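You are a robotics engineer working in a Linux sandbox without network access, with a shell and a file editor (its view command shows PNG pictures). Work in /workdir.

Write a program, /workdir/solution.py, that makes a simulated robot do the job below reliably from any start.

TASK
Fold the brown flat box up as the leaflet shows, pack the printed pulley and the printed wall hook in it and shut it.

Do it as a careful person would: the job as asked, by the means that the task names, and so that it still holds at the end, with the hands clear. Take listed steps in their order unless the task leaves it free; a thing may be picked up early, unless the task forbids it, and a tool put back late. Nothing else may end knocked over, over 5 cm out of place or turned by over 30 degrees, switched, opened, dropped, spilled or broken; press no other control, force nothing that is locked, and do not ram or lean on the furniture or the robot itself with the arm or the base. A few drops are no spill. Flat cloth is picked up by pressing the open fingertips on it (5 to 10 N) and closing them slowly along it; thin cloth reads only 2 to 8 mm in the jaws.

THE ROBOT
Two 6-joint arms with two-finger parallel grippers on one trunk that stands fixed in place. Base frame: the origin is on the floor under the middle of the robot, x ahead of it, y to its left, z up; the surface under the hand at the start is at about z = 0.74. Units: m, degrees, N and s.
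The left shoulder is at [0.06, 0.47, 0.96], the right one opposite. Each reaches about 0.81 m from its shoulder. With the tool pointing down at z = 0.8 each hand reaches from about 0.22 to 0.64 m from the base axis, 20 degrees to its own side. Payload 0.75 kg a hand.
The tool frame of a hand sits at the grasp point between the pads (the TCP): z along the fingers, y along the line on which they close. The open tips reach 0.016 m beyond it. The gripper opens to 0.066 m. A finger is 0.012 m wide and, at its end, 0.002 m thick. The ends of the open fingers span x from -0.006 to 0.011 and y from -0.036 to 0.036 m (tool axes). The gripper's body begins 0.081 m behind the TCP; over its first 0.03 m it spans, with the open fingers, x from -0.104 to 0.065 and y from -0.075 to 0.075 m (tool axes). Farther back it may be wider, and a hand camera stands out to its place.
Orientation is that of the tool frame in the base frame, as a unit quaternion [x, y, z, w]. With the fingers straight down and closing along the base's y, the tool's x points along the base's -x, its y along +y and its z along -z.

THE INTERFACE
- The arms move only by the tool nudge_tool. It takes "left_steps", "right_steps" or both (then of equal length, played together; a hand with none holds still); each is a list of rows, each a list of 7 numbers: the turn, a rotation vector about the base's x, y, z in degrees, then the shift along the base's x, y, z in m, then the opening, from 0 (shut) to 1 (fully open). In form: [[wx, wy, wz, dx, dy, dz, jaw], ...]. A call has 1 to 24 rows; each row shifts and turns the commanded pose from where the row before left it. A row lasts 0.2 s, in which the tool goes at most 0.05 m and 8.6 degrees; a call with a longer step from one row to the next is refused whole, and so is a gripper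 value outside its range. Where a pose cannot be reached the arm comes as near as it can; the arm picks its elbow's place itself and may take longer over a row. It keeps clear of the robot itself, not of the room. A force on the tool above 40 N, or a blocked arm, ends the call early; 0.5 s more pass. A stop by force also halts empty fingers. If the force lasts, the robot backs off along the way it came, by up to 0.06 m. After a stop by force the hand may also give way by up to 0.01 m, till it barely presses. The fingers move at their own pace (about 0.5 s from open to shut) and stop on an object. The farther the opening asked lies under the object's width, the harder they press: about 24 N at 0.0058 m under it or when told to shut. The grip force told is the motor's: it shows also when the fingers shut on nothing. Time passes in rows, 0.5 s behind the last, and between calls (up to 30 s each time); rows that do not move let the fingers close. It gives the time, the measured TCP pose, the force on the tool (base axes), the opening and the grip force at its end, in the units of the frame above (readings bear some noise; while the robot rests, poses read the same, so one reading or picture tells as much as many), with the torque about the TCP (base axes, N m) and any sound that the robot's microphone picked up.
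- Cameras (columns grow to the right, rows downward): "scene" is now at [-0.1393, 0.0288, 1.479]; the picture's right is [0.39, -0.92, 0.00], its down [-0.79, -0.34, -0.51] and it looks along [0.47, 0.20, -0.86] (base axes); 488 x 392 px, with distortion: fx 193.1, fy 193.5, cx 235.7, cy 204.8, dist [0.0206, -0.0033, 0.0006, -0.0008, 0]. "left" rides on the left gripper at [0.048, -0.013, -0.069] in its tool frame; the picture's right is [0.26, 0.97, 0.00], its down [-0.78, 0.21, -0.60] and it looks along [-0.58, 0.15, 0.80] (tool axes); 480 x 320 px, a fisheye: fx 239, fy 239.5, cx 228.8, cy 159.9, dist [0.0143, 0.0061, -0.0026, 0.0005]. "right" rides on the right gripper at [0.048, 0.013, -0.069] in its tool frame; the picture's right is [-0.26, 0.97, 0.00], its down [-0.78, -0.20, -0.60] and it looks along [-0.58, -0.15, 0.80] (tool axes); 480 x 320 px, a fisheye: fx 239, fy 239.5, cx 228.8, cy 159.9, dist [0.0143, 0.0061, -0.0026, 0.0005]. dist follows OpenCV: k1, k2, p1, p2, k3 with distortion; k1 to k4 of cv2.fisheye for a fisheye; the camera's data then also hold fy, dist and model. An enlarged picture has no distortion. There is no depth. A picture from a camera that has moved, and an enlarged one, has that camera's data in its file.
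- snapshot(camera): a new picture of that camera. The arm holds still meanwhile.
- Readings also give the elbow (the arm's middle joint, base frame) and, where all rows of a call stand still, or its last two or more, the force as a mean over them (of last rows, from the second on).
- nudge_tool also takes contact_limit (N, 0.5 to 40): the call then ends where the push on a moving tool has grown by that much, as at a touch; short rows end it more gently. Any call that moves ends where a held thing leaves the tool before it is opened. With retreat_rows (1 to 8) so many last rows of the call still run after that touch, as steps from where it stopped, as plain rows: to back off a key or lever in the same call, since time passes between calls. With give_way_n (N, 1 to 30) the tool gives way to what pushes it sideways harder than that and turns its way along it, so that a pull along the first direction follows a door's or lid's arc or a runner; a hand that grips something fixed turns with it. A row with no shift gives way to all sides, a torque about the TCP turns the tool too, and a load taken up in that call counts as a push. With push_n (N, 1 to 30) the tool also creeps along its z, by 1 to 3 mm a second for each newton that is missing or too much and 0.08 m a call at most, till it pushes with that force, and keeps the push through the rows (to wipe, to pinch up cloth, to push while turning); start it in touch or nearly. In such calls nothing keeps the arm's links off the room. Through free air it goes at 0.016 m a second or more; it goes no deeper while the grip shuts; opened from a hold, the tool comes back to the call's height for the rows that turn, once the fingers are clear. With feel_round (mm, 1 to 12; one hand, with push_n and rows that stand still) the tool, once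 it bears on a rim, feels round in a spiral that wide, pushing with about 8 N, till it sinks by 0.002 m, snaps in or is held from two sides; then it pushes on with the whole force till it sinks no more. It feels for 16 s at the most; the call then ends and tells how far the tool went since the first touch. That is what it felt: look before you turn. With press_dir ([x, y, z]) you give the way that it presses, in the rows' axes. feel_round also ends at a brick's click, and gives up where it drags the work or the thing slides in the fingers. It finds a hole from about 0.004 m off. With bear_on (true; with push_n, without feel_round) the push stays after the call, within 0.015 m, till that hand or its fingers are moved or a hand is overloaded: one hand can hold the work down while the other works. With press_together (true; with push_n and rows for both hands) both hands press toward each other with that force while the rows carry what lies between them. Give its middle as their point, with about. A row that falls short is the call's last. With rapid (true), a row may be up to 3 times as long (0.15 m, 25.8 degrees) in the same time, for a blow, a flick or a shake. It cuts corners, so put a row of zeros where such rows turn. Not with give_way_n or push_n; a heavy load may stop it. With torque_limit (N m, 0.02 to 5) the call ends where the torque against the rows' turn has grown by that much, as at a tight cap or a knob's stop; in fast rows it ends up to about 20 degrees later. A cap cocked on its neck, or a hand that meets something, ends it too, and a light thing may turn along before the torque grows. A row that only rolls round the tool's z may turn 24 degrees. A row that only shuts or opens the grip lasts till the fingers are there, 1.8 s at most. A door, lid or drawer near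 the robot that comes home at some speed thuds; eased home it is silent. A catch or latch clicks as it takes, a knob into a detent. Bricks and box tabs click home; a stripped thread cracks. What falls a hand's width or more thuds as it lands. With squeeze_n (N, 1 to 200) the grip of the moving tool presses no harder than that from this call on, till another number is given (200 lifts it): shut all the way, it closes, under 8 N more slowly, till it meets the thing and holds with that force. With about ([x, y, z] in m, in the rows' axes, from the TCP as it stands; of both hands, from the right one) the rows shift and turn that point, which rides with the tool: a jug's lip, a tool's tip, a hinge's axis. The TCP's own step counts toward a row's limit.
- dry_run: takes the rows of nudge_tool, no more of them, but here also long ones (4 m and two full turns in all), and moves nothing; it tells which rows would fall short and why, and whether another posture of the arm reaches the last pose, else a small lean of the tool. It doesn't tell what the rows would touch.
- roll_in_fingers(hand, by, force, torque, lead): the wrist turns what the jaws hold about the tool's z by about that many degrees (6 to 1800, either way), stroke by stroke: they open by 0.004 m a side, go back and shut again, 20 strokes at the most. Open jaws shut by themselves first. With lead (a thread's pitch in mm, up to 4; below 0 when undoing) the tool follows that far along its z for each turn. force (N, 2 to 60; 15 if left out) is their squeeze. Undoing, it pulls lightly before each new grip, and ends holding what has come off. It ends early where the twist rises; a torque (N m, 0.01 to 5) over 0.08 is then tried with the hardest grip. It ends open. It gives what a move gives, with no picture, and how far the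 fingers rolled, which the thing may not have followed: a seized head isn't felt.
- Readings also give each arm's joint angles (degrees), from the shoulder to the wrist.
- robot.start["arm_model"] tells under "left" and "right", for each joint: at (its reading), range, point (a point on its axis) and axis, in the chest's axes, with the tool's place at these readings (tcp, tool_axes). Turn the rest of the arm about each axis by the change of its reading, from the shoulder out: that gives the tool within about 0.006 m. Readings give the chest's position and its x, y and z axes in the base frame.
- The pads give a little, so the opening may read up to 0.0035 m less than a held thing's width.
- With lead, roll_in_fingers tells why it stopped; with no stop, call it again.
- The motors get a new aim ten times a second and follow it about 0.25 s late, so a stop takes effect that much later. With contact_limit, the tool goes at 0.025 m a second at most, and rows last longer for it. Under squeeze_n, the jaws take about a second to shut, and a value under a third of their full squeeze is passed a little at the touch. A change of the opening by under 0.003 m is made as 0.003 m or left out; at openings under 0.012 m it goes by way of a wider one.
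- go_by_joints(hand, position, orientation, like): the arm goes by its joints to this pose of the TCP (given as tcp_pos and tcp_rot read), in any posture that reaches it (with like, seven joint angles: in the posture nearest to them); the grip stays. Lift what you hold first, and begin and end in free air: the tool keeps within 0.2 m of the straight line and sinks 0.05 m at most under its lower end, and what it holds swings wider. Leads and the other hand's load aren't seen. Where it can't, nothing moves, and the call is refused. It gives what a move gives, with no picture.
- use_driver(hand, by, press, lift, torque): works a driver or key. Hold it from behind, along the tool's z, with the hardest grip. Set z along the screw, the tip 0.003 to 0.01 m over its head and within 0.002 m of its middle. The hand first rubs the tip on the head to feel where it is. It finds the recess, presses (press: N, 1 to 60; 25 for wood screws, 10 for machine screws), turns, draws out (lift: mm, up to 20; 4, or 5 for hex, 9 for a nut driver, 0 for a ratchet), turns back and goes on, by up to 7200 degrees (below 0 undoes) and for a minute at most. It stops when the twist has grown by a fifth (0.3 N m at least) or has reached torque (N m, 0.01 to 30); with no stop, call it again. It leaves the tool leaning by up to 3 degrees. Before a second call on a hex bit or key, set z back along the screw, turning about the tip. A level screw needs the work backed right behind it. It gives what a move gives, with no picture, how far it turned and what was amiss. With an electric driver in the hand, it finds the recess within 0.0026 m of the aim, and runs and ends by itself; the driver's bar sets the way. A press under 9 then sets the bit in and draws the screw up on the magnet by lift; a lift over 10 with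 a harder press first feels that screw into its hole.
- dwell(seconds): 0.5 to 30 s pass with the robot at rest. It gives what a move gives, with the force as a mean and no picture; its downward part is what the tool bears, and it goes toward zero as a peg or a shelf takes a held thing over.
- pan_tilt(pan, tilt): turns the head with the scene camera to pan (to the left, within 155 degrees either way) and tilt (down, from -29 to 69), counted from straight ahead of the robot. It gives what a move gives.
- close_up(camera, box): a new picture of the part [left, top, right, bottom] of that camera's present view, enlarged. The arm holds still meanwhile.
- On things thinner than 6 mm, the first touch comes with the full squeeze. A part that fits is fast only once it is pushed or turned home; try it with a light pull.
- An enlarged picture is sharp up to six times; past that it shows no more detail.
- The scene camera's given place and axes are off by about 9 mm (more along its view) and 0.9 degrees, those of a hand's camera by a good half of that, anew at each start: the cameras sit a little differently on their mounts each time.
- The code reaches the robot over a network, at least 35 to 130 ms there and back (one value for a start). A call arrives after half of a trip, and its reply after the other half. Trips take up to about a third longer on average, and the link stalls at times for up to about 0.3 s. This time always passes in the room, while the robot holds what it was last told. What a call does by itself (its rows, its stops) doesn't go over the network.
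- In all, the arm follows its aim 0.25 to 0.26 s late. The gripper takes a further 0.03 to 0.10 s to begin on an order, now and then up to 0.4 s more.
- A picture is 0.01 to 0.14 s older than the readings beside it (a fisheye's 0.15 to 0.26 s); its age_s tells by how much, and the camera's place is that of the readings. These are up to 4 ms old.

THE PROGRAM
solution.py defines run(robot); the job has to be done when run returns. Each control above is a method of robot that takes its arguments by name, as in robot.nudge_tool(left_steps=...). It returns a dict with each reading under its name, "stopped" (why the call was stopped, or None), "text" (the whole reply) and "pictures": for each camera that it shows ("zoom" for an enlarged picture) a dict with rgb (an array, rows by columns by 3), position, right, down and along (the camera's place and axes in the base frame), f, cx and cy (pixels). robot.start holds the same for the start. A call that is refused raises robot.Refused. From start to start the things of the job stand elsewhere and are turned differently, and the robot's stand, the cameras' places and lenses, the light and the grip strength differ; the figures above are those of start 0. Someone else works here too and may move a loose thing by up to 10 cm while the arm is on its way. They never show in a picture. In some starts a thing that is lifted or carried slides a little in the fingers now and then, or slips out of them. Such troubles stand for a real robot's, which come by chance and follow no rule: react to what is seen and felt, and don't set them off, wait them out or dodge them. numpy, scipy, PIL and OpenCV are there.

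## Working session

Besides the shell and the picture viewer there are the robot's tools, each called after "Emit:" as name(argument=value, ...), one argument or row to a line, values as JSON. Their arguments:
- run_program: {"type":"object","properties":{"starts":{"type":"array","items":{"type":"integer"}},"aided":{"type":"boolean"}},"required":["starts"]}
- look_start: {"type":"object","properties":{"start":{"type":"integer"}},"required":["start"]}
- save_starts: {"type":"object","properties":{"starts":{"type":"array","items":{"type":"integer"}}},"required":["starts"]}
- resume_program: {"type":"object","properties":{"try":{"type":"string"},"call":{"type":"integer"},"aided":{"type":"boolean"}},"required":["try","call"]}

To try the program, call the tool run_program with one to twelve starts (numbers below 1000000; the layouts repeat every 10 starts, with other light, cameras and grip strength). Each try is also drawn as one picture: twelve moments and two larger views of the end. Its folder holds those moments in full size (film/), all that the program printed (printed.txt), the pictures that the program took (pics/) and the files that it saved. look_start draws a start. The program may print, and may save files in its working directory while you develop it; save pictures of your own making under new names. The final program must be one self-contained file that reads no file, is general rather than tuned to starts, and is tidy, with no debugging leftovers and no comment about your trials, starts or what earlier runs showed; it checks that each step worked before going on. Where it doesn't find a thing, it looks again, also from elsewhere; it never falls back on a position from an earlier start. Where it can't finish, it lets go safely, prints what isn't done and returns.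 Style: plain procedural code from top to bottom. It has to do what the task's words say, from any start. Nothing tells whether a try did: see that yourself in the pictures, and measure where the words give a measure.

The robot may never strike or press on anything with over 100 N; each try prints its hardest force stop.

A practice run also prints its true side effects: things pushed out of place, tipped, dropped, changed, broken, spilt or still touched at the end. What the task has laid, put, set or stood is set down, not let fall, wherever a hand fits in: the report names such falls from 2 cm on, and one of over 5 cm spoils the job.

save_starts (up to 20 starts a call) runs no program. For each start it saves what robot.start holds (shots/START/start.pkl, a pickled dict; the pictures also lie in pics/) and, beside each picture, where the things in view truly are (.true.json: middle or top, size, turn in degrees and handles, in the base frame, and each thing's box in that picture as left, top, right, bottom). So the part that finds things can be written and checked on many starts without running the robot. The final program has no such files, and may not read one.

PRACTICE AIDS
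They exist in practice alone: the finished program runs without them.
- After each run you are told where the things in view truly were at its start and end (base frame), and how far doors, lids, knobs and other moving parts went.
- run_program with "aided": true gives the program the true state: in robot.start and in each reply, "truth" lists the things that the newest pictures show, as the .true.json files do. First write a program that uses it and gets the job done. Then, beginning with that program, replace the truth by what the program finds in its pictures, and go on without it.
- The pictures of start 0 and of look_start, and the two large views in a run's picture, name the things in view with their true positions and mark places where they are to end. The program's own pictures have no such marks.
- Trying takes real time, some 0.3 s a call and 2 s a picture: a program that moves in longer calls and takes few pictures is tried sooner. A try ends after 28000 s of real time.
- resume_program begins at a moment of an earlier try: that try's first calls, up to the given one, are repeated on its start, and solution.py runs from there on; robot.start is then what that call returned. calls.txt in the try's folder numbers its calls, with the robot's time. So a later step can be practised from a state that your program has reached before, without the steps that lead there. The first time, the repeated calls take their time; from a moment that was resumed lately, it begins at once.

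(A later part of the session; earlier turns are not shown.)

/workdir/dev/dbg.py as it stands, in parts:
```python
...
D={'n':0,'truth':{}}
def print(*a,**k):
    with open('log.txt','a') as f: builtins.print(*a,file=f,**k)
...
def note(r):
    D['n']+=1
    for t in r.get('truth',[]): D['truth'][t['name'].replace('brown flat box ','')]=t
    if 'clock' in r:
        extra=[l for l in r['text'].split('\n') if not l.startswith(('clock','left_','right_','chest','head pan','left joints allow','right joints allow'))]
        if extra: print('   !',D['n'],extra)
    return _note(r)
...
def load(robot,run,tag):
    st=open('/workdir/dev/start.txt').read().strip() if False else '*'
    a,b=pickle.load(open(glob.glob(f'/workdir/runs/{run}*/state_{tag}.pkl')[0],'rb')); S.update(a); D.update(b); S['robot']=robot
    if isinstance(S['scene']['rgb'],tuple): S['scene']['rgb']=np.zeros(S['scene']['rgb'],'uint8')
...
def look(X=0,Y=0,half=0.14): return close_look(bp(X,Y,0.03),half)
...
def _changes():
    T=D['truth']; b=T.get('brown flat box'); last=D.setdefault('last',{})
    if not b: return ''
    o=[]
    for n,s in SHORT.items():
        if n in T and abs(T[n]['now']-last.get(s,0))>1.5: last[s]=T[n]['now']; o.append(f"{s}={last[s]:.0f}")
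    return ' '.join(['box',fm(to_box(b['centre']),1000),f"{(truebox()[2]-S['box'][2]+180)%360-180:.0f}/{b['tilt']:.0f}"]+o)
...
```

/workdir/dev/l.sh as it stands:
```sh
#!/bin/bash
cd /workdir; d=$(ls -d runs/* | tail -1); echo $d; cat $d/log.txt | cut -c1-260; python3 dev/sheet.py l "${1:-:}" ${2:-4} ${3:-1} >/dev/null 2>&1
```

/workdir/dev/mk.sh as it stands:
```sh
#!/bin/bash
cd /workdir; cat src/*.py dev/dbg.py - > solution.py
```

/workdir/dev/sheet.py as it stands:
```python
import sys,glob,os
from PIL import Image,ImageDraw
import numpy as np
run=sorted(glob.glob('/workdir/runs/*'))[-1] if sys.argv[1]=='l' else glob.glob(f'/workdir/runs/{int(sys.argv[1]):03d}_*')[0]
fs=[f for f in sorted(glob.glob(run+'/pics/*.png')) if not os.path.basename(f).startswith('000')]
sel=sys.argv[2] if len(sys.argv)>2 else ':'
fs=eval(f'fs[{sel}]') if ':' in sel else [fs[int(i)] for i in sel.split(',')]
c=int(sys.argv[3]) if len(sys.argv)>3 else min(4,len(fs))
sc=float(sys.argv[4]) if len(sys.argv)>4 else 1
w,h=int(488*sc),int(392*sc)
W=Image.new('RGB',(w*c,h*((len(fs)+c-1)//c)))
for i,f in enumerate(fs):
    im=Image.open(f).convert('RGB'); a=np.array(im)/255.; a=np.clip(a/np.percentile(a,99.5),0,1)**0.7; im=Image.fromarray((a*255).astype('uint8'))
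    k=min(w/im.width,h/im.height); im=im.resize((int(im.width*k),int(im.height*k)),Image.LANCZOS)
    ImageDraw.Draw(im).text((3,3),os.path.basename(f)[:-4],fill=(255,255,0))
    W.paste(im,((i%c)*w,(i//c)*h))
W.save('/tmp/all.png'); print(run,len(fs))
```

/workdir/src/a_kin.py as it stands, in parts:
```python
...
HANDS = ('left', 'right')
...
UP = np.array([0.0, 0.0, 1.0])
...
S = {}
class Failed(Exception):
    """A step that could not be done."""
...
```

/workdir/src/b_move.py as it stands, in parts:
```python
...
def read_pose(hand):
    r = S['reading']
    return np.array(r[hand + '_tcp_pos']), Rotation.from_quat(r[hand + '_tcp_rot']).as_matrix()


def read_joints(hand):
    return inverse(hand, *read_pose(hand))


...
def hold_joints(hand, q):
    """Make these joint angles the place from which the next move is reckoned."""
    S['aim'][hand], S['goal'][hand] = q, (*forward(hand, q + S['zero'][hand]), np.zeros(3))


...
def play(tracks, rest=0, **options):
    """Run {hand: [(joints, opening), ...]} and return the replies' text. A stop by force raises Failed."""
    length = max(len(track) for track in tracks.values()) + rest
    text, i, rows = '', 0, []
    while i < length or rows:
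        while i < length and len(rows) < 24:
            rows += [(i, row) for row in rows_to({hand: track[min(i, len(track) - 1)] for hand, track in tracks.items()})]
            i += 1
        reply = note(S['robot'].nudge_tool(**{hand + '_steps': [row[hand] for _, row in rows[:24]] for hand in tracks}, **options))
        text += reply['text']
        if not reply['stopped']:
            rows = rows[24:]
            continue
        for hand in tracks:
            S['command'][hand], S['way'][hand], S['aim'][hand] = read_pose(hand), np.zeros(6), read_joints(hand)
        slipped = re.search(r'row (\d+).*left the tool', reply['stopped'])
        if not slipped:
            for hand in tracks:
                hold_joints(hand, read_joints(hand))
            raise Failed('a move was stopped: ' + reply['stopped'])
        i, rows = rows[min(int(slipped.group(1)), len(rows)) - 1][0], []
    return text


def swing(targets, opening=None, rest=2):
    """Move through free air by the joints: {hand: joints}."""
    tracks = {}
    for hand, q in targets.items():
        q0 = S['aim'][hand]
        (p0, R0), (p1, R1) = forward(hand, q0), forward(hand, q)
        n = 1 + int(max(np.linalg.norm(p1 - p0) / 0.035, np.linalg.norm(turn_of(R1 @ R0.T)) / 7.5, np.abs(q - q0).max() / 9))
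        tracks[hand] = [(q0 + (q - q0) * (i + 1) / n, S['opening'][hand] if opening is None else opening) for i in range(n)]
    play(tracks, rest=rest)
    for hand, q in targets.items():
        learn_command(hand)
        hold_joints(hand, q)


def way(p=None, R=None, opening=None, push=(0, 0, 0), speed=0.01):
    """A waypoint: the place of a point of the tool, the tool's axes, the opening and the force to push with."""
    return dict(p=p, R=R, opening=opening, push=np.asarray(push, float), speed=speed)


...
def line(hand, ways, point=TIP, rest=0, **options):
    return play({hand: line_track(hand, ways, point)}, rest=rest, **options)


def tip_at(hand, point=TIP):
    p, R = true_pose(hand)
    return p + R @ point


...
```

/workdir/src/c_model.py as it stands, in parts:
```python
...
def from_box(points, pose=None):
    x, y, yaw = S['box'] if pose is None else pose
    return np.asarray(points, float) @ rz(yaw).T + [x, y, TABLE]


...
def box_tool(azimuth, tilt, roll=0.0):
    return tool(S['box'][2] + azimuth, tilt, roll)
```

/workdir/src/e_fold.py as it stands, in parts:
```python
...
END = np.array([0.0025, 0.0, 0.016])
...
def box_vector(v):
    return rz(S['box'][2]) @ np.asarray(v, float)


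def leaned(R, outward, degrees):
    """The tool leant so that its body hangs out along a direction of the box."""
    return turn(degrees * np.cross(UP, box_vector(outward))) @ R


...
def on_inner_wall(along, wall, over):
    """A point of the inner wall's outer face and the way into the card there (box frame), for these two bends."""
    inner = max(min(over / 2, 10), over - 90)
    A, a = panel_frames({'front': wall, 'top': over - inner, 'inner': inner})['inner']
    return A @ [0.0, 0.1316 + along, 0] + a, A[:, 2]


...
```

```bash
cd /workdir; dev/l.sh "[2,4,6,11,13,14,15,16,17,18,19,20]" >/dev/null; dev/l.sh "2,4,6,11,13,14,15,16,17,18,19,-1" 4 0.8
```

```text
runs/034_start6
203 brk:6 l [0 68 91] e [0 0 0] F [-12 10 4] g66/0 box [1 0 1] 0/0 fN=89 fF=89 F=89 T=7 I=10
205 brk:8 l [1 54 87] e [1 -1 0] F [-11 11 5] g66/0 box [1 0 1] 0/0 fN=100 fF=100 F=93 T=13 I=15
207 brk:8 l [0 43 80] e [0 -2 -1] F [-8 9 7] g66/0 box [1 0 1] 0/0 fN=106 fF=106 F=95 T=23 I=21
209 brk:8 l [1 37 73] e [1 -1 1] F [-9 10 9] g65/0 box [1 0 1] 0/0 fF=108 T=33 I=23
211 brk:8 l [1 33 66] e [1 -0 4] F [-13 12 12] g66/0 box [1 0 1] 0/0 fN=112 fF=112 I=33
214 brk:10 l [0 135 71] e [0 -0 -1] F [14 -7 -7] g66/0 box [1 0 1] 0/0 sN=77 sF=77 fN=78 fF=78 F=54 T=20 I=18
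220 located [0.426 0.072 0.067] 68 box [3 1 1] -0/0 sN=77 sF=77 fN=78 fF=78 bN=82 bF=83 F=54 T=20 I=18 t=448
223 lock_front:10 r [-1 -77 47] e [-1 0 -2] F [-3 -4 14] g64/0 box [3 1 1] -0/0 F=52
225 lock_front:11 r [0 -73 43] e [0 2 0] F [-9 -8 20] g54/0 box [3 1 1] -0/0 sN=86 sF=83 fN=84 fF=82 bN=86 bF=87 F=50
229 lock_front:14 l [1 78 51] e [1 -1 -0] F [-6 5 6] g52/0 box [3 1 1] -0/0 fN=91 fF=92 F=91 T=29 I=22
231 lock_front:15 r [-1 -73 37] e [-1 1 -1] F [-11 -9 19] g41/0 box [3 1 1] -0/0 sN=92 sF=92 fF=90
233 lock_front:18 l [2 70 45] e [2 3 0] F [-10 11 8] g55/0 box [3 1 1] -0/0 T=40 I=30
235 lock_front:18 l [2 61 38] e [2 1 -1] F [-9 9 8] g52/0 box [3 1 1] -0/0 bN=88 T=60 I=32
237 lock_front:18 l [-1 59 26] e [-1 1 -6] F [-9 7 7] g46/2 box [3 1 1] -0/0 T=70 I=48
239 lock_front:18 l [-2 60 22] e [-2 0 -4] F [-11 8 5] g40/0 box [3 1 1] -0/0 T=72 I=59
241 lock_front:18 l [-2 62 19] e [-2 -1 -3] F [-12 10 5] g32/1 box [3 1 1] -0/0 T=74 I=68
   ! 243 ['stopped in row 2 (left hand): the held thing left the tool; the commanded pose is now the measured one']
244 lock_front:18 l [1 63 19] e [1 -3 1] F [-4 4 -0] g17/4 box [5 -6 2] -1/0 bN=94 bF=89 F=89 I=92
246 lock_front:19 l [1 68 19] e [1 -4 3] F [-11 9 0] g14/6 box [5 -3 2] -1/0 sN=90 sF=90 bN=83 bF=84 I=99
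248 lock_front:20 l [1 69 19] e [1 -5 4] F [13 -12 6] g8/22 box [5 -4 2] -1/0 T=70 I=110
250 lock_front:22 l [3 69 24] e [3 -5 9] F [5 -7 -6] g31/0 box [6 4 1] -1/0 sF=88 fN=89 bN=75 bF=78 F=86 T=60 I=86
252 lock_front:23 l [5 72 77] e [5 -2 7] F [-0 -0 -8] g66/0 box [6 4 1] -1/0 sN=88 fN=86 fF=86 F=54 T=41 I=59
254 run:0 r [7 -31 66] e [7 11 28] F [-1 -1 -7] g56/0 box [7 4 1] -1/0 sN=81 sF=79 fN=81 fF=80
259 located [0.430 0.075 -1.391] 70 box [3 1 1] 0/0 sN=81 sF=79 fN=81 fF=80 bN=74 bF=78 F=54 T=41 I=59 t=490
```

View /tmp/all.png

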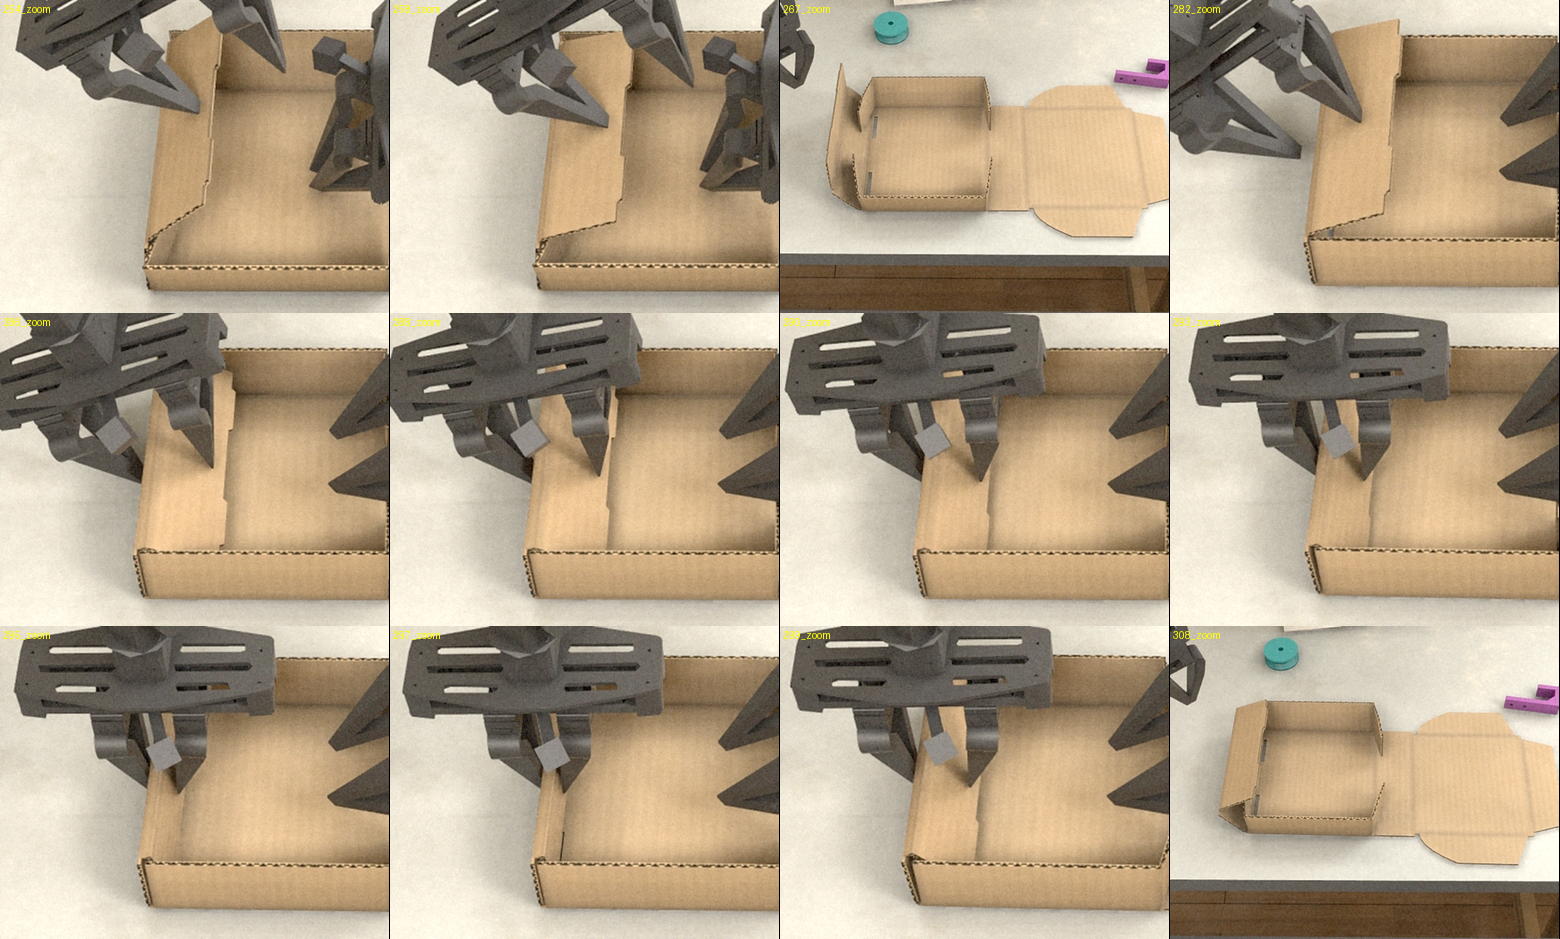

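```bash
cd /workdir; dev/mk.sh <<'EOF'
def run(robot):
    load(robot,'034_start6',248)
    try:
        D['film']=['run']; D['at']=(0,0.06,0.06)
        p=tip_at('left',END)
        line('left',[way(p,opening=0.009,push=-3*UP)],END,rest=3)
        line('left',[way(push=-8*UP)],END,rest=3)
        line('left',[way(opening=0.007,push=-12*UP)],END,rest=3)
        line('left',[way(opening=0.004,push=-14*UP)],END,rest=3)
        line('left',[way(opening=0.0,push=-6*UP)],END,rest=3)
        line('left',[way(R=leaned(box_tool(0,0),(0,1,0),-8))],END,rest=3)
        line('left',[way(R=leaned(box_tool(0,0),(0,1,0),0))],END,rest=3)
        line('left', [way(tip_at('left',END),opening=0.03)], END)
    except Failed as e: print('FAILED',e); look()
EOF
```

```text
(no output)
```

Emit:
resume_program(
  try="034_start6",
  call=248,
  aided=true,
)

```text
start 6: the program ran to its end; ended at 490 s after 17 calls; force stops 0; side effects: print box front is still touched; print box inner is still touched; print box right back ear is still touched; picture: runs/035_start6/film.png
truly, at the start (base frame, m): brown flat box middle [0.434, 0.014, 0.741], turned 170.0 degrees; printed pulley middle [0.653, 0.134, 0.749], turned 99.0 degrees; brown flat box inside top [0.434, 0.012, 0.743], turned 170.0 degrees; printed wall hook middle [0.566, -0.216, 0.749], turned -100.0 degrees; brown flat box lid middle [0.4, -0.18, 0.741], turned to 0.0 degrees (shut 90.0, open 0.0); brown flat box lid flap middle [0.384, -0.269, 0.741], turned to 0.0 degrees (shut 90.0, open 0.0); brown flat box right lid wing middle [0.306, -0.166, 0.741], turned to 0.0 degrees (shut 90.0, open 0.0); planet gear middle [0.385, 0.695, 0.752], turned 101.0 degrees; brown flat box left lid wing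 middle [0.494, -0.199, 0.741], turned to 0.0 degrees (shut 90.0, open 0.0); brown flat box back wall middle [0.417, -0.086, 0.741], turned to -0.0 degrees (shut 90.0, open 0.0); planet gear middle [0.41, 0.772, 0.752], turned 112.0 degrees; brown flat box right back ear middle [0.313, -0.067, 0.741], turned to 0.0 degrees (shut 90.0, open 0.0); brown flat box left back ear middle [0.521, -0.103, 0.741], turned to 0.0 degrees (shut 90.0, open 0.0); sun gear middle [0.385, 0.535, 0.769], turned -83.0 degrees; brown flat box right side middle [0.33, 0.032, 0.741], turned to -0.0 degrees (shut 90.0, open 0.0); ring gear middle [0.56, 0.715, 0.748], turned -90.0 degrees
truly, at the end (base frame, m): brown flat box middle [0.436, 0.07, 0.742], turned 178.0 degrees; printed pulley middle [0.653, 0.134, 0.749], turned 99.0 degrees; brown flat box inside top [0.436, 0.068, 0.744], turned 178.0 degrees; printed wall hook middle [0.566, -0.216, 0.749], turned -100.0 degrees; brown flat box inner wall middle [0.438, 0.129, 0.777], turned to 91.9 degrees (shut 90.0, open 0.0); brown flat box wall top middle [0.439, 0.146, 0.794], turned to 52.4 degrees (shut 90.0, open 0.0); brown flat box front wall middle [0.439, 0.148, 0.768], turned to 86.7 degrees (shut 90.0, open 0.0); brown flat box right front ear middle [0.385, 0.145, 0.768], turned to 89.3 degrees (shut 90.0, open 0.0); brown flat box left front ear middle [0.492, 0.141, 0.768], turned to 89.3 degrees (shut 90.0, open 0.0); brown flat box right back ear middle [0.377, -0.007, 0.766], turned to 78.2 degrees (shut 90.0, open 0.0); brown flat box left back ear middle [0.488, -0.009, 0.766], turned to 82.1 degrees (shut 90.0, open 0.0); brown flat box back wall middle [0.432, -0.031, 0.741], turned to 0.7 degrees (shut 90.0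, open 0.0); brown flat box right side middle [0.353, 0.073, 0.767], turned to 88.3 degrees (shut 90.0, open 0.0); brown flat box left side middle [0.518, 0.067, 0.767], turned to 87.7 degrees (shut 90.0, open 0.0); brown flat box lid middle [0.428, -0.126, 0.741], turned to 0.0 degrees (shut 90.0, open 0.0); brown flat box right lid wing middle [0.333, -0.126, 0.742], turned to 0.7 degrees (shut 90.0, open 0.0)
truly, parts that move: brown flat box lid turns from 90 (shut) to 0 (open) degrees: 0 at the start, -0.1 to 0.2 on the way, 0 at the end; brown flat box lid flap turns from 90 (shut) to 0 (open) degrees: 0 at the start, 0 to 0.5 on the way, 0.5 at the end; brown flat box right lid wing turns from 90 (shut) to 0 (open) degrees: 0 at the start, 0 to 0.7 on the way, 0.7 at the end; brown flat box left lid wing turns from 90 (shut) to 0 (open) degrees: 0 at the start, 0 to 0.4 on the way, 0.4 at the end; brown flat box back wall turns from 90 (shut) to 0 (open) degrees: -0 at the start, -0.1 to 5.5 on the way, 0.7 at the end; brown flat box right back ear turns from 90 (shut) to 0 (open) degrees: 0 at the start, 0 to 94 on the way, 78.2 at the end; brown flat box left back ear turns from 90 (shut) to 0 (open) degrees: 0 at the start, 0 to 89.4 on the way, 82.1 at the end; brown flat box right side turns from 90 (shut) to 0 (open) degrees: -0 at the start, -0 to 92 on the way, 88.3 at the end
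```

```bash
cd /workdir; dev/l.sh ":" 4 0.8
```

```text
runs/035_start6
249 run:0 l [3 68 23] e [1 -1 4] F [-12 11 3] g9/4 box [6 -5 2] -1/1 sF=88 bF=81 T=68 I=111
   ! 251 ['stopped in row 5 (left hand): the held thing left the tool; the commanded pose is now the measured one']
252 run:0 l [1 70 19] e [-1 1 0] F [-5 6 9] g8/21 box [5 -3 1] -0/0 bN=81
254 run:0 l [-1 71 15] e [-2 2 -4] F [4 -4 11] g9/6 box [5 -2 1] -0/0 T=70
256 run:0 l [-1 71 15] e [-2 2 -4] F [0 -0 16] g9/13 box [5 -2 2] -0/0
258 run:0 l [0 69 18] e [-1 1 -1] F [-5 4 -7] g8/22 box [6 -4 3] -0/1 bN=82
260 run:0 l [5 65 30] e [3 -4 11] F [-13 14 3] g8/22 box [9 -6 9] -2/5 bN=88 F=90 B=6
262 run:0 l [3 66 23] e [2 -2 4] F [15 -14 -9] g8/21 box [8 -6 5] -1/2 bN=85 T=64 I=116 B=2
264 run:0 l [7 63 29] e [4 -3 6] F [-1 1 -6] g28/1 box [10 -2 2] -2/1 sN=88 fN=89 bN=78 F=87 T=52 I=92 B=1
```

```bash
cd /workdir; python3 dev/sheet.py l "0,3,4,6" 2 1.5; python3 - <<'EOF'
import json,glob
f=sorted(glob.glob('/workdir/shots/*/pics/*scene*.true.json'))[0]
d=json.load(open(f))
for t in (d if isinstance(d,list) else d.get('things',d)):
    if 'box' in t['name']: print({k:v for k,v in t.items() if k not in('box','pixels')})
EOF
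```

```text
/workdir/runs/035_start6 4
{'name': 'brown flat box', 'centre': [0.435, 0.032, 0.741], 'size': [0.163, 0.153, 0.003], 'yaw': 151.0, 'tilt': 0, 'foot_top_z': [0.74, 0.743]}
{'name': 'brown flat box inside', 'top': [0.434, 0.03, 0.743], 'size': [0.136, 0.116], 'yaw': 151.0}
{'name': 'brown flat box lid', 'centre': [0.339, -0.139, 0.741], 'moves': 'turns', 'axis': [-0.87, 0.49, 0.0], 'pivot': [0.374, -0.077, 0.741], 'now': -0.0, 'shut_open': [90.0, 0.0]}
{'name': 'brown flat box back wall', 'centre': [0.386, -0.056, 0.741], 'moves': 'turns', 'axis': [-0.87, 0.49, 0.0], 'pivot': [0.397, -0.035, 0.741], 'now': -0.0, 'shut_open': [90.0, 0.0]}
{'name': 'brown flat box right lid wing', 'centre': [0.254, -0.095, 0.741], 'handles': [[0.237, -0.098, 0.741]], 'moves': 'turns', 'axis': [0.49, 0.87, 0.0], 'pivot': [0.272, -0.102, 0.741], 'now': 0.0, 'shut_open': [90.0, 0.0]}
{'name': 'brown flat box left lid wing', 'centre': [0.42, -0.189, 0.741], 'handles': [[0.427, -0.205, 0.741]], 'moves': 'turns', 'axis': [-0.49, -0.87, 0.0], 'pivot': [0.406, -0.177, 0.741], 'now': 0.0, 'shut_open': [90.0, 0.0]}
{'name': 'brown flat box lid flap', 'centre': [0.294, -0.218, 0.741], 'handles': [[0.288, -0.229, 0.741]], 'moves': 'turns', 'axis': [-0.87, 0.49, 0.0], 'pivot': [0.304, -0.201, 0.741], 'now': 0.0, 'shut_open': [90.0, 0.0]}
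{'name': 'brown flat box right back ear', 'centre': [0.294, -0.004, 0.741], 'handles': [[0.288, -0.024, 0.741]], 'moves': 'turns', 'axis': [-0.87, 0.49, 0.0], 'pivot': [0.306, 0.02, 0.741], 'now': 0.0, 'shut_open': [90.0, 0.0]}
{'name': 'brown flat box left back ear', 'centre': [0.478, -0.107, 0.741], 'handles': [[0.459, -0.12, 0.741]], 'moves': 'turns', 'axis': [-0.87, 0.49, 0.0], 'pivot': [0.492, -0.084, 0.741], 'now': 0.0, 'shut_open': [90.0, 0.0]}
{'name': 'brown flat box right side', 'centre': [0.343, 0.084, 0.741], 'moves': 'turns', 'axis': [0.49, 0.87, 0.0], 'pivot': [0.364, 0.072, 0.741], 'now': -0.0, 'shut_open': [90.0, 0.0]}
{'name': 'brown flat box left side', 'centre': [0.527, -0.02, 0.741], 'moves': 'turns', 'axis': [-0.49, -0.87, 0.0], 'pivot': [0.506, -0.008, 0.741], 'now': -0.0, 'shut_open': [90.0, 0.0]}
```

View /tmp/all.png

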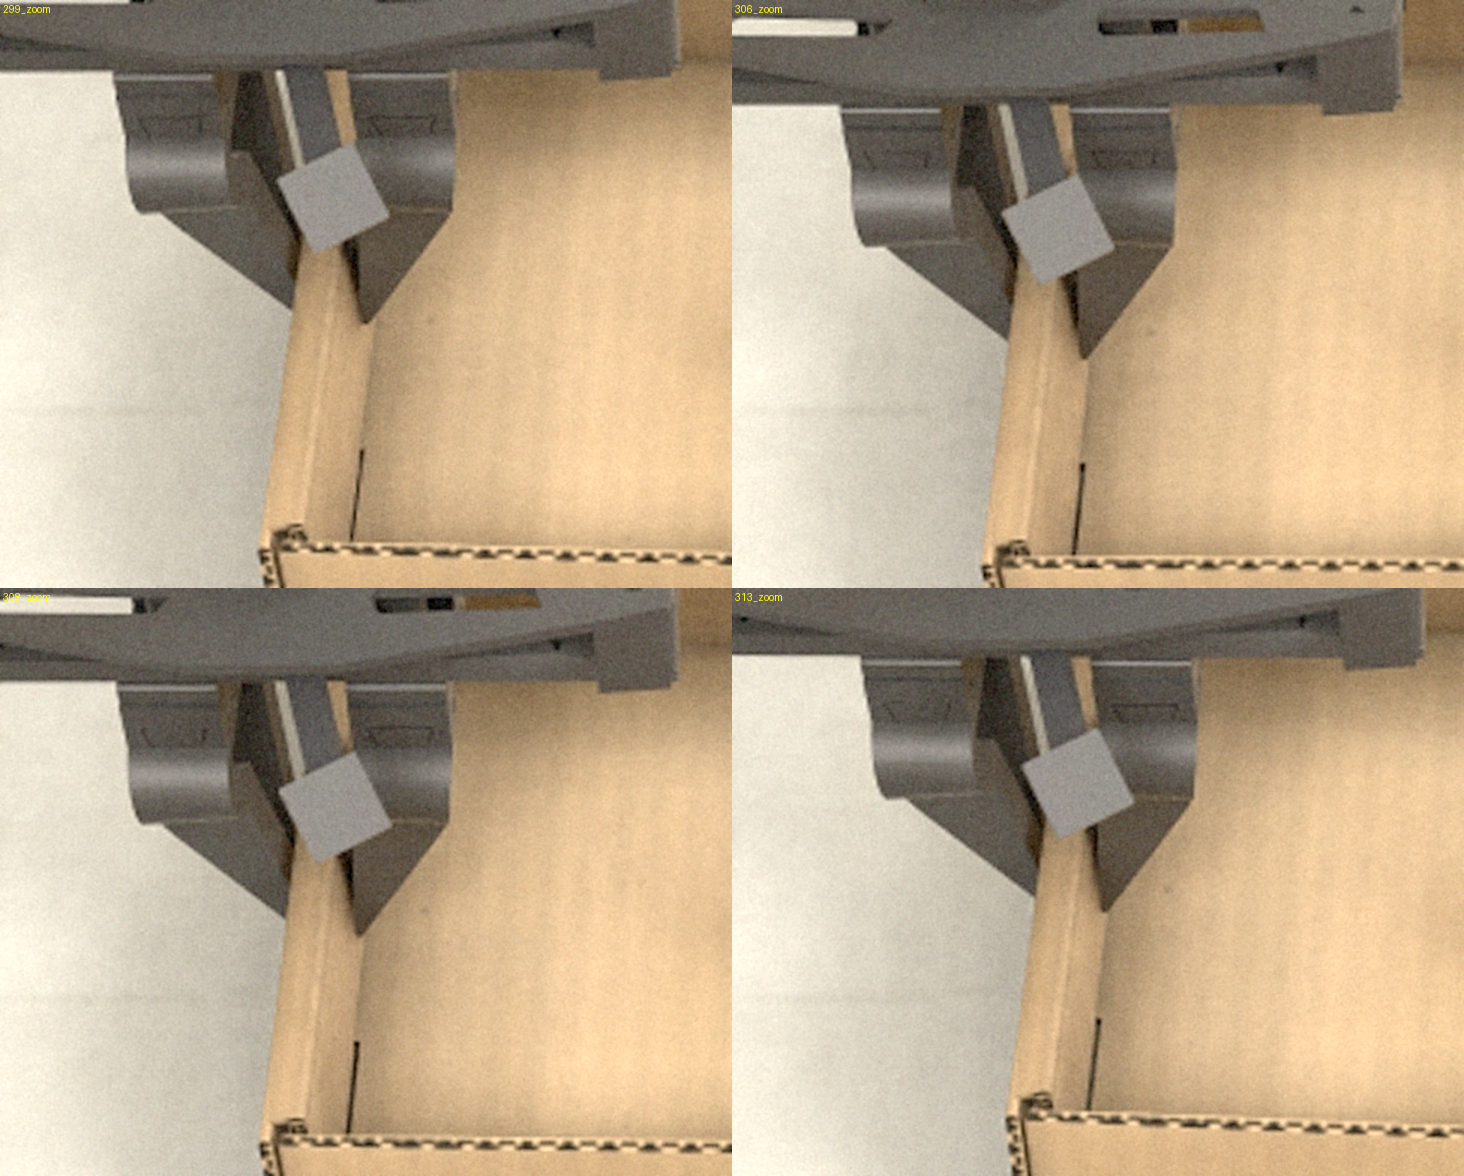

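```bash
cd /workdir; python3 - <<'EOF'
s=open('dev/dbg.py').read()
s=s.replace("""        if n in T and abs(T[n]['now']-last.get(s,0))>1.5: last[s]=T[n]['now']; o.append(f"{s}={last[s]:.0f}")""",
"""        if n in T and s in D.get('ang','').split(): last[s]=T[n]['now']; o.append(f"{s}={last[s]:.1f}")
        elif n in T and abs(T[n]['now']-last.get(s,0))>1.5: last[s]=T[n]['now']; o.append(f"{s}={last[s]:.0f}")""")
s=s.replace("if extra: print('   !',D['n'],extra)","if extra: print('   !',D['n'],[e[:90] for e in extra])")
open('dev/dbg.py','w').write(s)
EOF
dev/mk.sh <<'EOF'
def span(wall, over, outside, height, inward=0.0, down=0.0, along=0.035):
    front, back = on_inner_wall(along, wall, over)[0], np.array([0, 0.0767 + outside, height])
    lean = np.degrees(np.arctan2(front[2] - back[2], back[1] - front[1]))
    return way(from_box((front + back) / 2), leaned(box_tool(0, 0), (0, 1, 0), lean), np.linalg.norm(front - back),
               box_vector([0, -inward, -down]), 0.005)
def run(robot):
    load(robot,'034_start6',235)
    try:
        D['film']=[]; D['ang']='sN sF F T I'
        flank = np.array([0.0185, 0, -0.012])
        line('left',[span(90,110,0.005,0.023,0,3)],END)
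        line('right', [way(opening=0.0452, push=-6 * UP, speed=0.004)], flank, rest=1)
        for w in ((90, 110, 0.006, 0.023, 0, 5), (90, 125, 0.006, 0.022, 0, 5),(90, 140, 0.005, 0.020, 0, 5), (90, 155, 0.004, 0.017, 0, 5), (90, 168, 0.003, 0.015, 0, 6)):
            line('left', [span(*w)], END)
        line('left', [way(from_box([0, 0.0745, 0.015]), box_tool(0, 0), 0.009, -8*UP, 0.004)], END, rest=2)
        line('left', [way(opening=0.005,push=-12*UP)], END, rest=2)
        line('left', [way(opening=0.0)], END, rest=2)
        look(0,0.06,0.06)
        line('left', [way(tip_at('left',END),opening=0.03)], END)
    except Failed as e: print('FAILED',e); look()
EOF
```

```text
(no output)
```

Emit:
resume_program(
  try="034_start6",
  call=235,
  aided=true,
)

```text
start 6: the program ran to its end; ended at 481 s after 12 calls; force stops 0; side effects: print box inner is still touched; print box right back ear is still touched; print box left back ear is still touched; picture: runs/036_start6/film.png
truly, at the start (base frame, m): brown flat box middle [0.434, 0.014, 0.741], turned 170.0 degrees; printed pulley middle [0.653, 0.134, 0.749], turned 99.0 degrees; brown flat box inside top [0.434, 0.012, 0.743], turned 170.0 degrees; printed wall hook middle [0.566, -0.216, 0.749], turned -100.0 degrees; brown flat box lid middle [0.4, -0.18, 0.741], turned to 0.0 degrees (shut 90.0, open 0.0); brown flat box lid flap middle [0.384, -0.269, 0.741], turned to 0.0 degrees (shut 90.0, open 0.0); brown flat box right lid wing middle [0.306, -0.166, 0.741], turned to 0.0 degrees (shut 90.0, open 0.0); planet gear middle [0.385, 0.695, 0.752], turned 101.0 degrees; brown flat box left lid wing middle [0.494, -0.199, 0.741], turned to 0.0 degrees (shut 90.0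, open 0.0); brown flat box back wall middle [0.417, -0.086, 0.741], turned to -0.0 degrees (shut 90.0, open 0.0); planet gear middle [0.41, 0.772, 0.752], turned 112.0 degrees; brown flat box right back ear middle [0.313, -0.067, 0.741], turned to 0.0 degrees (shut 90.0, open 0.0); brown flat box left back ear middle [0.521, -0.103, 0.741], turned to 0.0 degrees (shut 90.0, open 0.0); sun gear middle [0.385, 0.535, 0.769], turned -83.0 degrees; brown flat box right side middle [0.33, 0.032, 0.741], turned to -0.0 degrees (shut 90.0, open 0.0); ring gear middle [0.56, 0.715, 0.748], turned -90.0 degrees
truly, at the end (base frame, m): brown flat box middle [0.429, 0.076, 0.741], turned 180.0 degrees; printed pulley middle [0.653, 0.134, 0.749], turned 99.0 degrees; brown flat box inside top [0.429, 0.074, 0.743], turned 180.0 degrees; printed wall hook middle [0.566, -0.216, 0.749], turned -100.0 degrees; brown flat box inner wall middle [0.429, 0.136, 0.77], turned to 71.2 degrees (shut 90.0, open 0.0); brown flat box front wall middle [0.429, 0.154, 0.766], turned to 87.7 degrees (shut 90.0, open 0.0); brown flat box wall top middle [0.429, 0.151, 0.79], turned to 81.5 degrees (shut 90.0, open 0.0); brown flat box right front ear middle [0.378, 0.149, 0.765], turned to 89.5 degrees (shut 90.0, open 0.0); brown flat box right back ear middle [0.375, 0.0, 0.765], turned to 83.5 degrees (shut 90.0, open 0.0); brown flat box left back ear middle [0.484, 0.0, 0.765], turned to 83.2 degrees (shut 90.0, open 0.0); brown flat box back wall middle [0.429, -0.025, 0.742], turned to 0.1 degrees (shut 90.0, open 0.0); brown flat box right side middle [0.348, 0.076, 0.766], turned to 91.6 degrees (shut 90.0, open 0.0); brown flat box left side middle [0.51, 0.076, 0.766], turned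 to 90.2 degrees (shut 90.0, open 0.0); brown flat box lid middle [0.429, -0.12, 0.742], turned to -0.1 degrees (shut 90.0, open 0.0); brown flat box left lid wing middle [0.524, -0.123, 0.742], turned to 0.4 degrees (shut 90.0, open 0.0); brown flat box right lid wing middle [0.334, -0.123, 0.742], turned to 0.7 degrees (shut 90.0, open 0.0)
truly, parts that move: brown flat box lid turns from 90 (shut) to 0 (open) degrees: 0 at the start, -0.1 to 0 on the way, -0.1 at the end; brown flat box lid flap turns from 90 (shut) to 0 (open) degrees: 0 at the start, 0 to 0.5 on the way, 0.5 at the end; brown flat box right lid wing turns from 90 (shut) to 0 (open) degrees: 0 at the start, 0 to 0.7 on the way, 0.7 at the end; brown flat box left lid wing turns from 90 (shut) to 0 (open) degrees: 0 at the start, 0 to 0.4 on the way, 0.4 at the end; brown flat box back wall turns from 90 (shut) to 0 (open) degrees: -0 at the start, -0 to 1 on the way, 0.1 at the end; brown flat box right back ear turns from 90 (shut) to 0 (open) degrees: 0 at the start, 0 to 88.8 on the way, 83.5 at the end; brown flat box left back ear turns from 90 (shut) to 0 (open) degrees: 0 at the start, 0 to 89.6 on the way, 83.2 at the end; brown flat box right side turns from 90 (shut) to 0 (open) degrees: -0 at the start, -0 to 92 on the way, 91.6 at the end
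```

```bash
cd /workdir; dev/l.sh ":" 4 0.8
```

```text
runs/036_start6
236 run:0 l [2 61 30] e [2 1 -1] F [-10 10 8] g48/0 box [3 1 1] -0/0 sN=91.9 sF=91.6 bN=88 F=90.1 T=70.0 I=42.2
237 run:0 r [0 -71 39] e [0 3 1] F [9 8 -0] g44/0 box [3 1 1] -0/0 sN=91.2 sF=88.5 bF=90 F=90.4 T=72.7 I=41.0
238 run:0 l [-0 62 26] e [-0 2 -5] F [-6 6 6] g48/1 box [3 1 1] -0/0 sN=91.1 sF=88.6 F=90.4 T=78.4 I=40.9
239 run:0 l [-1 64 20] e [-1 2 -6] F [-10 8 5] g43/1 box [3 1 1] -0/0 sN=91.2 sF=89.4 F=89.0 T=92.3 I=40.8
240 run:0 l [-1 65 17] e [-1 1 -5] F [-11 9 6] g36/1 box [3 2 1] -0/0 sN=91.4 sF=90.0 bF=87 F=88.3 T=97.2 I=45.0
241 run:0 l [-2 68 12] e [-2 0 -6] F [-10 9 6] g27/1 box [3 3 1] -0/0 sN=91.4 sF=90.0 bN=86 F=88.6 T=97.5 I=56.7
242 run:0 l [-2 69 11] e [-2 -2 -4] F [-7 5 10] g22/13 box [3 3 1] -0/0 sN=91.4 sF=90.0 bF=85 F=88.7 T=95.3 I=64.3
243 run:0 l [-2 69 12] e [-2 -5 -3] F [-8 4 11] g22/21 box [3 3 1] -0/0 sN=91.5 sF=90.0 F=88.7 T=94.7 I=65.2
244 run:0 l [-2 69 12] e [-2 -5 -3] F [-1 -3 17] g22/22 box [3 3 1] -0/0 sN=91.5 sF=90.0 F=88.7 T=94.0 I=66.1
245 run:0 l [-2 71 15] e [-2 -3 -0] F [4 -4 -8] g19/19 box [3 3 3] -0/1 sN=91.5 sF=90.2 F=88.6 T=83.8 I=81.2
247 run:0 l [-1 70 16] e [0 -1 1] F [-7 6 4] g31/1 box [3 4 1] -0/0 sN=91.6 sF=90.2 fN=90 bN=84 bF=83 F=87.7 T=81.5 I=71.3
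```

```bash
cd /workdir; dev/mk.sh <<'EOF'
def span(wall, over, outside, height, inward=0.0, down=0.0, along=0.035):
    front, back = on_inner_wall(along, wall, over)[0], np.array([0, 0.0767 + outside, height])
    lean = np.degrees(np.arctan2(front[2] - back[2], back[1] - front[1]))
    return way(from_box((front + back) / 2), leaned(box_tool(0, 0), (0, 1, 0), lean), np.linalg.norm(front - back),
               box_vector([0, -inward, -down]), 0.005)
def run(robot):
    load(robot,'034_start6',241)
    try:
        D['film']=[]; D['ang']='sN sF F T I'
        flank = np.array([0.0185, 0, -0.012])
        line('left', [span(90, 155, 0.004, 0.019, 0, 3)], END)
        line('left', [way(from_box([0, 0.0735, 0.019]), box_tool(0, 0), 0.014, -3*UP, 0.004)], END, rest=2)
        line('left', [way(from_box([0, 0.0745, 0.019]), box_tool(0, 0), 0.010, -3*UP, 0.004)], END, rest=2)
        line('right', [way(push=-4 * UP, speed=0.004)], flank, rest=1)
        line('left', [way(push=-10*UP)], END, rest=2)
        line('right', [way(opening=0.0452, speed=0.004)], flank, rest=1)
        line('left', [way(opening=0.0065,push=-13*UP)], END, rest=2)
        line('left', [way(opening=0.0)], END, rest=2)
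        look(0,0.06,0.06)
        line('left', [way(tip_at('left',END),opening=0.03)], END)
    except Failed as e: print('FAILED',e); look()
EOF
```

```text
(no output)
```

Emit:
resume_program(
  try="034_start6",
  call=241,
  aided=true,
)

```text
start 6: the program ran to its end; ended at 484 s after 11 calls; force stops 0; side effects: print box front is still touched; print box inner is still touched; picture: runs/037_start6/film.png
truly, at the start (base frame, m): brown flat box middle [0.434, 0.014, 0.741], turned 170.0 degrees; printed pulley middle [0.653, 0.134, 0.749], turned 99.0 degrees; brown flat box inside top [0.434, 0.012, 0.743], turned 170.0 degrees; printed wall hook middle [0.566, -0.216, 0.749], turned -100.0 degrees; brown flat box lid middle [0.4, -0.18, 0.741], turned to 0.0 degrees (shut 90.0, open 0.0); brown flat box lid flap middle [0.384, -0.269, 0.741], turned to 0.0 degrees (shut 90.0, open 0.0); brown flat box right lid wing middle [0.306, -0.166, 0.741], turned to 0.0 degrees (shut 90.0, open 0.0); planet gear middle [0.385, 0.695, 0.752], turned 101.0 degrees; brown flat box left lid wing middle [0.494, -0.199, 0.741], turned to 0.0 degrees (shut 90.0, open 0.0); brown flat box back wall middle [0.417, -0.086, 0.741], turned to -0.0 degrees (shut 90.0, open 0.0); planet gear middle [0.41, 0.772, 0.752], turned 112.0 degrees; brown flat box right back ear middle [0.313, -0.067, 0.741], turned to 0.0 degrees (shut 90.0, open 0.0); brown flat box left back ear middle [0.521, -0.103, 0.741], turned to 0.0 degrees (shut 90.0, open 0.0); sun gear middle [0.385, 0.535, 0.769], turned -83.0 degrees; brown flat box right side middle [0.33, 0.032, 0.741], turned to -0.0 degrees (shut 90.0, open 0.0); ring gear middle [0.56, 0.715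, 0.748], turned -90.0 degrees
truly, at the end (base frame, m): brown flat box middle [0.44, 0.077, 0.746], turned 180.0 degrees; printed pulley middle [0.653, 0.134, 0.749], turned 99.0 degrees; brown flat box inside top [0.44, 0.075, 0.747], turned 180.0 degrees; brown flat box inner wall middle [0.441, 0.133, 0.783], turned to 83.8 degrees (shut 90.0, open 0.0); brown flat box wall top middle [0.441, 0.152, 0.799], turned to 55.7 degrees (shut 90.0, open 0.0); brown flat box front wall middle [0.441, 0.154, 0.773], turned to 86.3 degrees (shut 90.0, open 0.0); brown flat box right front ear middle [0.387, 0.15, 0.774], turned to 89.2 degrees (shut 90.0, open 0.0); brown flat box left front ear middle [0.494, 0.149, 0.774], turned to 89.2 degrees (shut 90.0, open 0.0); brown flat box right back ear middle [0.384, 0.0, 0.768], turned to 82.8 degrees (shut 90.0, open 0.0); brown flat box left back ear middle [0.496, 0.0, 0.768], turned to 83.8 degrees (shut 90.0, open 0.0); brown flat box back wall middle [0.44, -0.023, 0.742], turned to 1.4 degrees (shut 90.0, open 0.0); brown flat box right side middle [0.358, 0.077, 0.77], turned to 87.4 degrees (shut 90.0, open 0.0); brown flat box left side middle [0.523, 0.076, 0.77], turned to 87.4 degrees (shut 90.0, open 0.0); brown flat box lid middle [0.439, -0.119, 0.742], turned to 1.1 degrees (shut 90.0, open 0.0); brown flat box right lid wing middle [0.344, -0.121, 0.742], turned to 0.7 degrees (shut 90.0, open 0.0); brown flat box left lid wing middle [0.534, -0.123, 0.742], turned to 0.4 degrees (shut 90.0, open 0.0)
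truly, parts that move: brown flat box lid turns from 90 (shut) to 0 (open) degrees: 0 at the start, -0.3 to 1.1 on the way, 1.1 at the end; brown flat box lid flap turns from 90 (shut) to 0 (open) degrees: 0 at the start, 0 to 0 on the way, 0 at the end; brown flat box right lid wing turns from 90 (shut) to 0 (open) degrees: 0 at the start, 0 to 0.7 on the way, 0.7 at the end; brown flat box left lid wing turns from 90 (shut) to 0 (open) degrees: 0 at the start, 0 to 0.4 on the way, 0.4 at the end; brown flat box back wall turns from 90 (shut) to 0 (open) degrees: -0 at the start, -1.1 to 1.9 on the way, 1.4 at the end; brown flat box right back ear turns from 90 (shut) to 0 (open) degrees: 0 at the start, 0 to 89.2 on the way, 82.8 at the end; brown flat box left back ear turns from 90 (shut) to 0 (open) degrees: 0 at the start, 0 to 89 on the way, 83.8 at the end; brown flat box right side turns from 90 (shut) to 0 (open) degrees: -0 at the start, -0 to 92 on the way, 87.4 at the end
```

```bash
cd /workdir; dev/l.sh ":" 4 0.8
```

```text
runs/037_start6
   ! 242 ['stopped in row 3 (left hand): the held thing left the tool; the commanded pose is now the ']
243 run:0 l [-2 67 16] e [-2 -1 -3] F [6 -8 1] g27/2 box [3 1 1] -0/0 sN=91.5 sF=91.5 fN=90 F=87.6 T=77.2 I=77.8
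244 run:0 l [-0 72 21] e [-0 -1 2] F [13 -14 -7] g16/6 box [4 3 4] -0/2 sN=91.4 sF=91.4 F=88.8 T=77.1 I=91.7 B=2
245 run:0 l [0 73 22] e [0 -2 3] F [9 -10 -7] g13/9 box [4 3 4] -1/2 sN=91.4 sF=90.9 bF=84 F=89.3 T=71.7 I=101.2
246 run:0 r [4 -68 51] e [4 6 13] F [-0 -0 -7] g42/0 box [5 3 4] -1/2 sN=91.3 sF=90.8 bN=83 F=89.5 T=70.1 I=104.6
247 run:0 l [-1 77 17] e [-1 2 -2] F [5 -5 12] g12/8 box [4 5 1] -0/0 sN=88.2 sF=88.2 F=89.5 T=70.0 I=105.1 B=-0
248 run:0 r [7 -64 64] e [7 10 26] F [-2 -2 -8] g45/0 box [4 5 1] -0/0 sN=88.2 sF=88.2 F=89.5 T=69.9 I=105.2
249 run:0 l [-1 77 16] e [-1 3 -3] F [2 -2 14] g9/15 box [4 4 2] -0/0 sN=88.4 sF=88.4 F=90.0 T=72.6 I=107.6
250 run:0 l [6 72 26] e [6 -3 7] F [-0 1 -9] g8/16 box [11 -1 12] -0/1 sN=88.4 sF=88.4 F=89.9 T=71.1 I=109.0
252 run:0 l [10 68 36] e [5 -3 10] F [-12 10 2] g30/1 box [14 5 6] -0/3 sN=87.4 sF=87.4 F=86.3 T=55.7 I=83.8
```

```bash
cd /workdir; python3 - <<'EOF'
s=open('src/b_move.py').read()
a=s.index("        for hand in tracks:\n            S['command'][hand], S['way'][hand], S['aim']"); b=s.index('def swing(')
s=s[:a]+'''        # A stop sets the commands of both hands to where they stand.
        for hand in HANDS:
            S['command'][hand] = read_pose(hand)
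        slipped = re.search(r'row (\\d+).*left the tool', reply['stopped'])
        if not slipped:
            for hand in HANDS:
                S['way'][hand] = np.zeros(6)
                hold_joints(hand, read_joints(hand))
            raise Failed('a move was stopped: ' + reply['stopped'])
        i, rows = rows[min(int(slipped.group(1)), len(rows)) - 1][0], []
        S['aim'], S['way'] = before[i]
        tracks = {hand: tracks.get(hand, [(S['aim'][hand], S['opening'][hand])]) for hand in HANDS}
    return text


'''+s[b:]
s=s.replace("""    text, i, rows = '', 0, []
""","""    text, i, rows, before = '', 0, [], {}
""").replace("""        while i < length and len(rows) < 24:
""","""        while i < length and len(rows) < 24:
            before[i] = dict(S['aim']), dict(S['way'])
""")
open('src/b_move.py','w').write(s)
EOF
dev/mk.sh <<'EOF'
def span(wall, over, outside, height, inward=0.0, down=0.0, along=0.035):
    front, back = on_inner_wall(along, wall, over)[0], np.array([0, 0.0767 + outside, height])
    lean = np.degrees(np.arctan2(front[2] - back[2], back[1] - front[1]))
    return way(from_box((front + back) / 2), leaned(box_tool(0, 0), (0, 1, 0), lean), np.linalg.norm(front - back),
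               box_vector([0, -inward, -down]), 0.005)
def run(robot):
    load(robot,'034_start6',241)
    try:
        D['film']=[]; D['ang']='sN sF F T I'
        flank = np.array([0.0185, 0, -0.012])
        line('left', [span(90, 155, 0.004, 0.019, 0, 3)], END)
        line('left', [way(from_box([0, 0.0725, 0.018]), box_tool(0, 0), 0.014, -4*UP, 0.004)], END, rest=2)
        line('left', [way(from_box([0, 0.0735, 0.017]), box_tool(0, 0), 0.008, -6*UP, 0.004)], END, rest=2)
        line('left', [way(push=-12*UP)], END, rest=2)
        line('left', [way(opening=0.0045,push=-14*UP)], END, rest=2)
        line('right', [way(opening=0.0452, push=-8*UP, speed=0.004)], flank, rest=1)
        line('left', [way(opening=0.0,push=-14*UP)], END, rest=2)
        look(0,0.06,0.06)
        line('left', [way(opening=0.03,push=-3*UP)], END)
    except Failed as e: print('FAILED',e); look()
EOF
```

```text
(no output)
```

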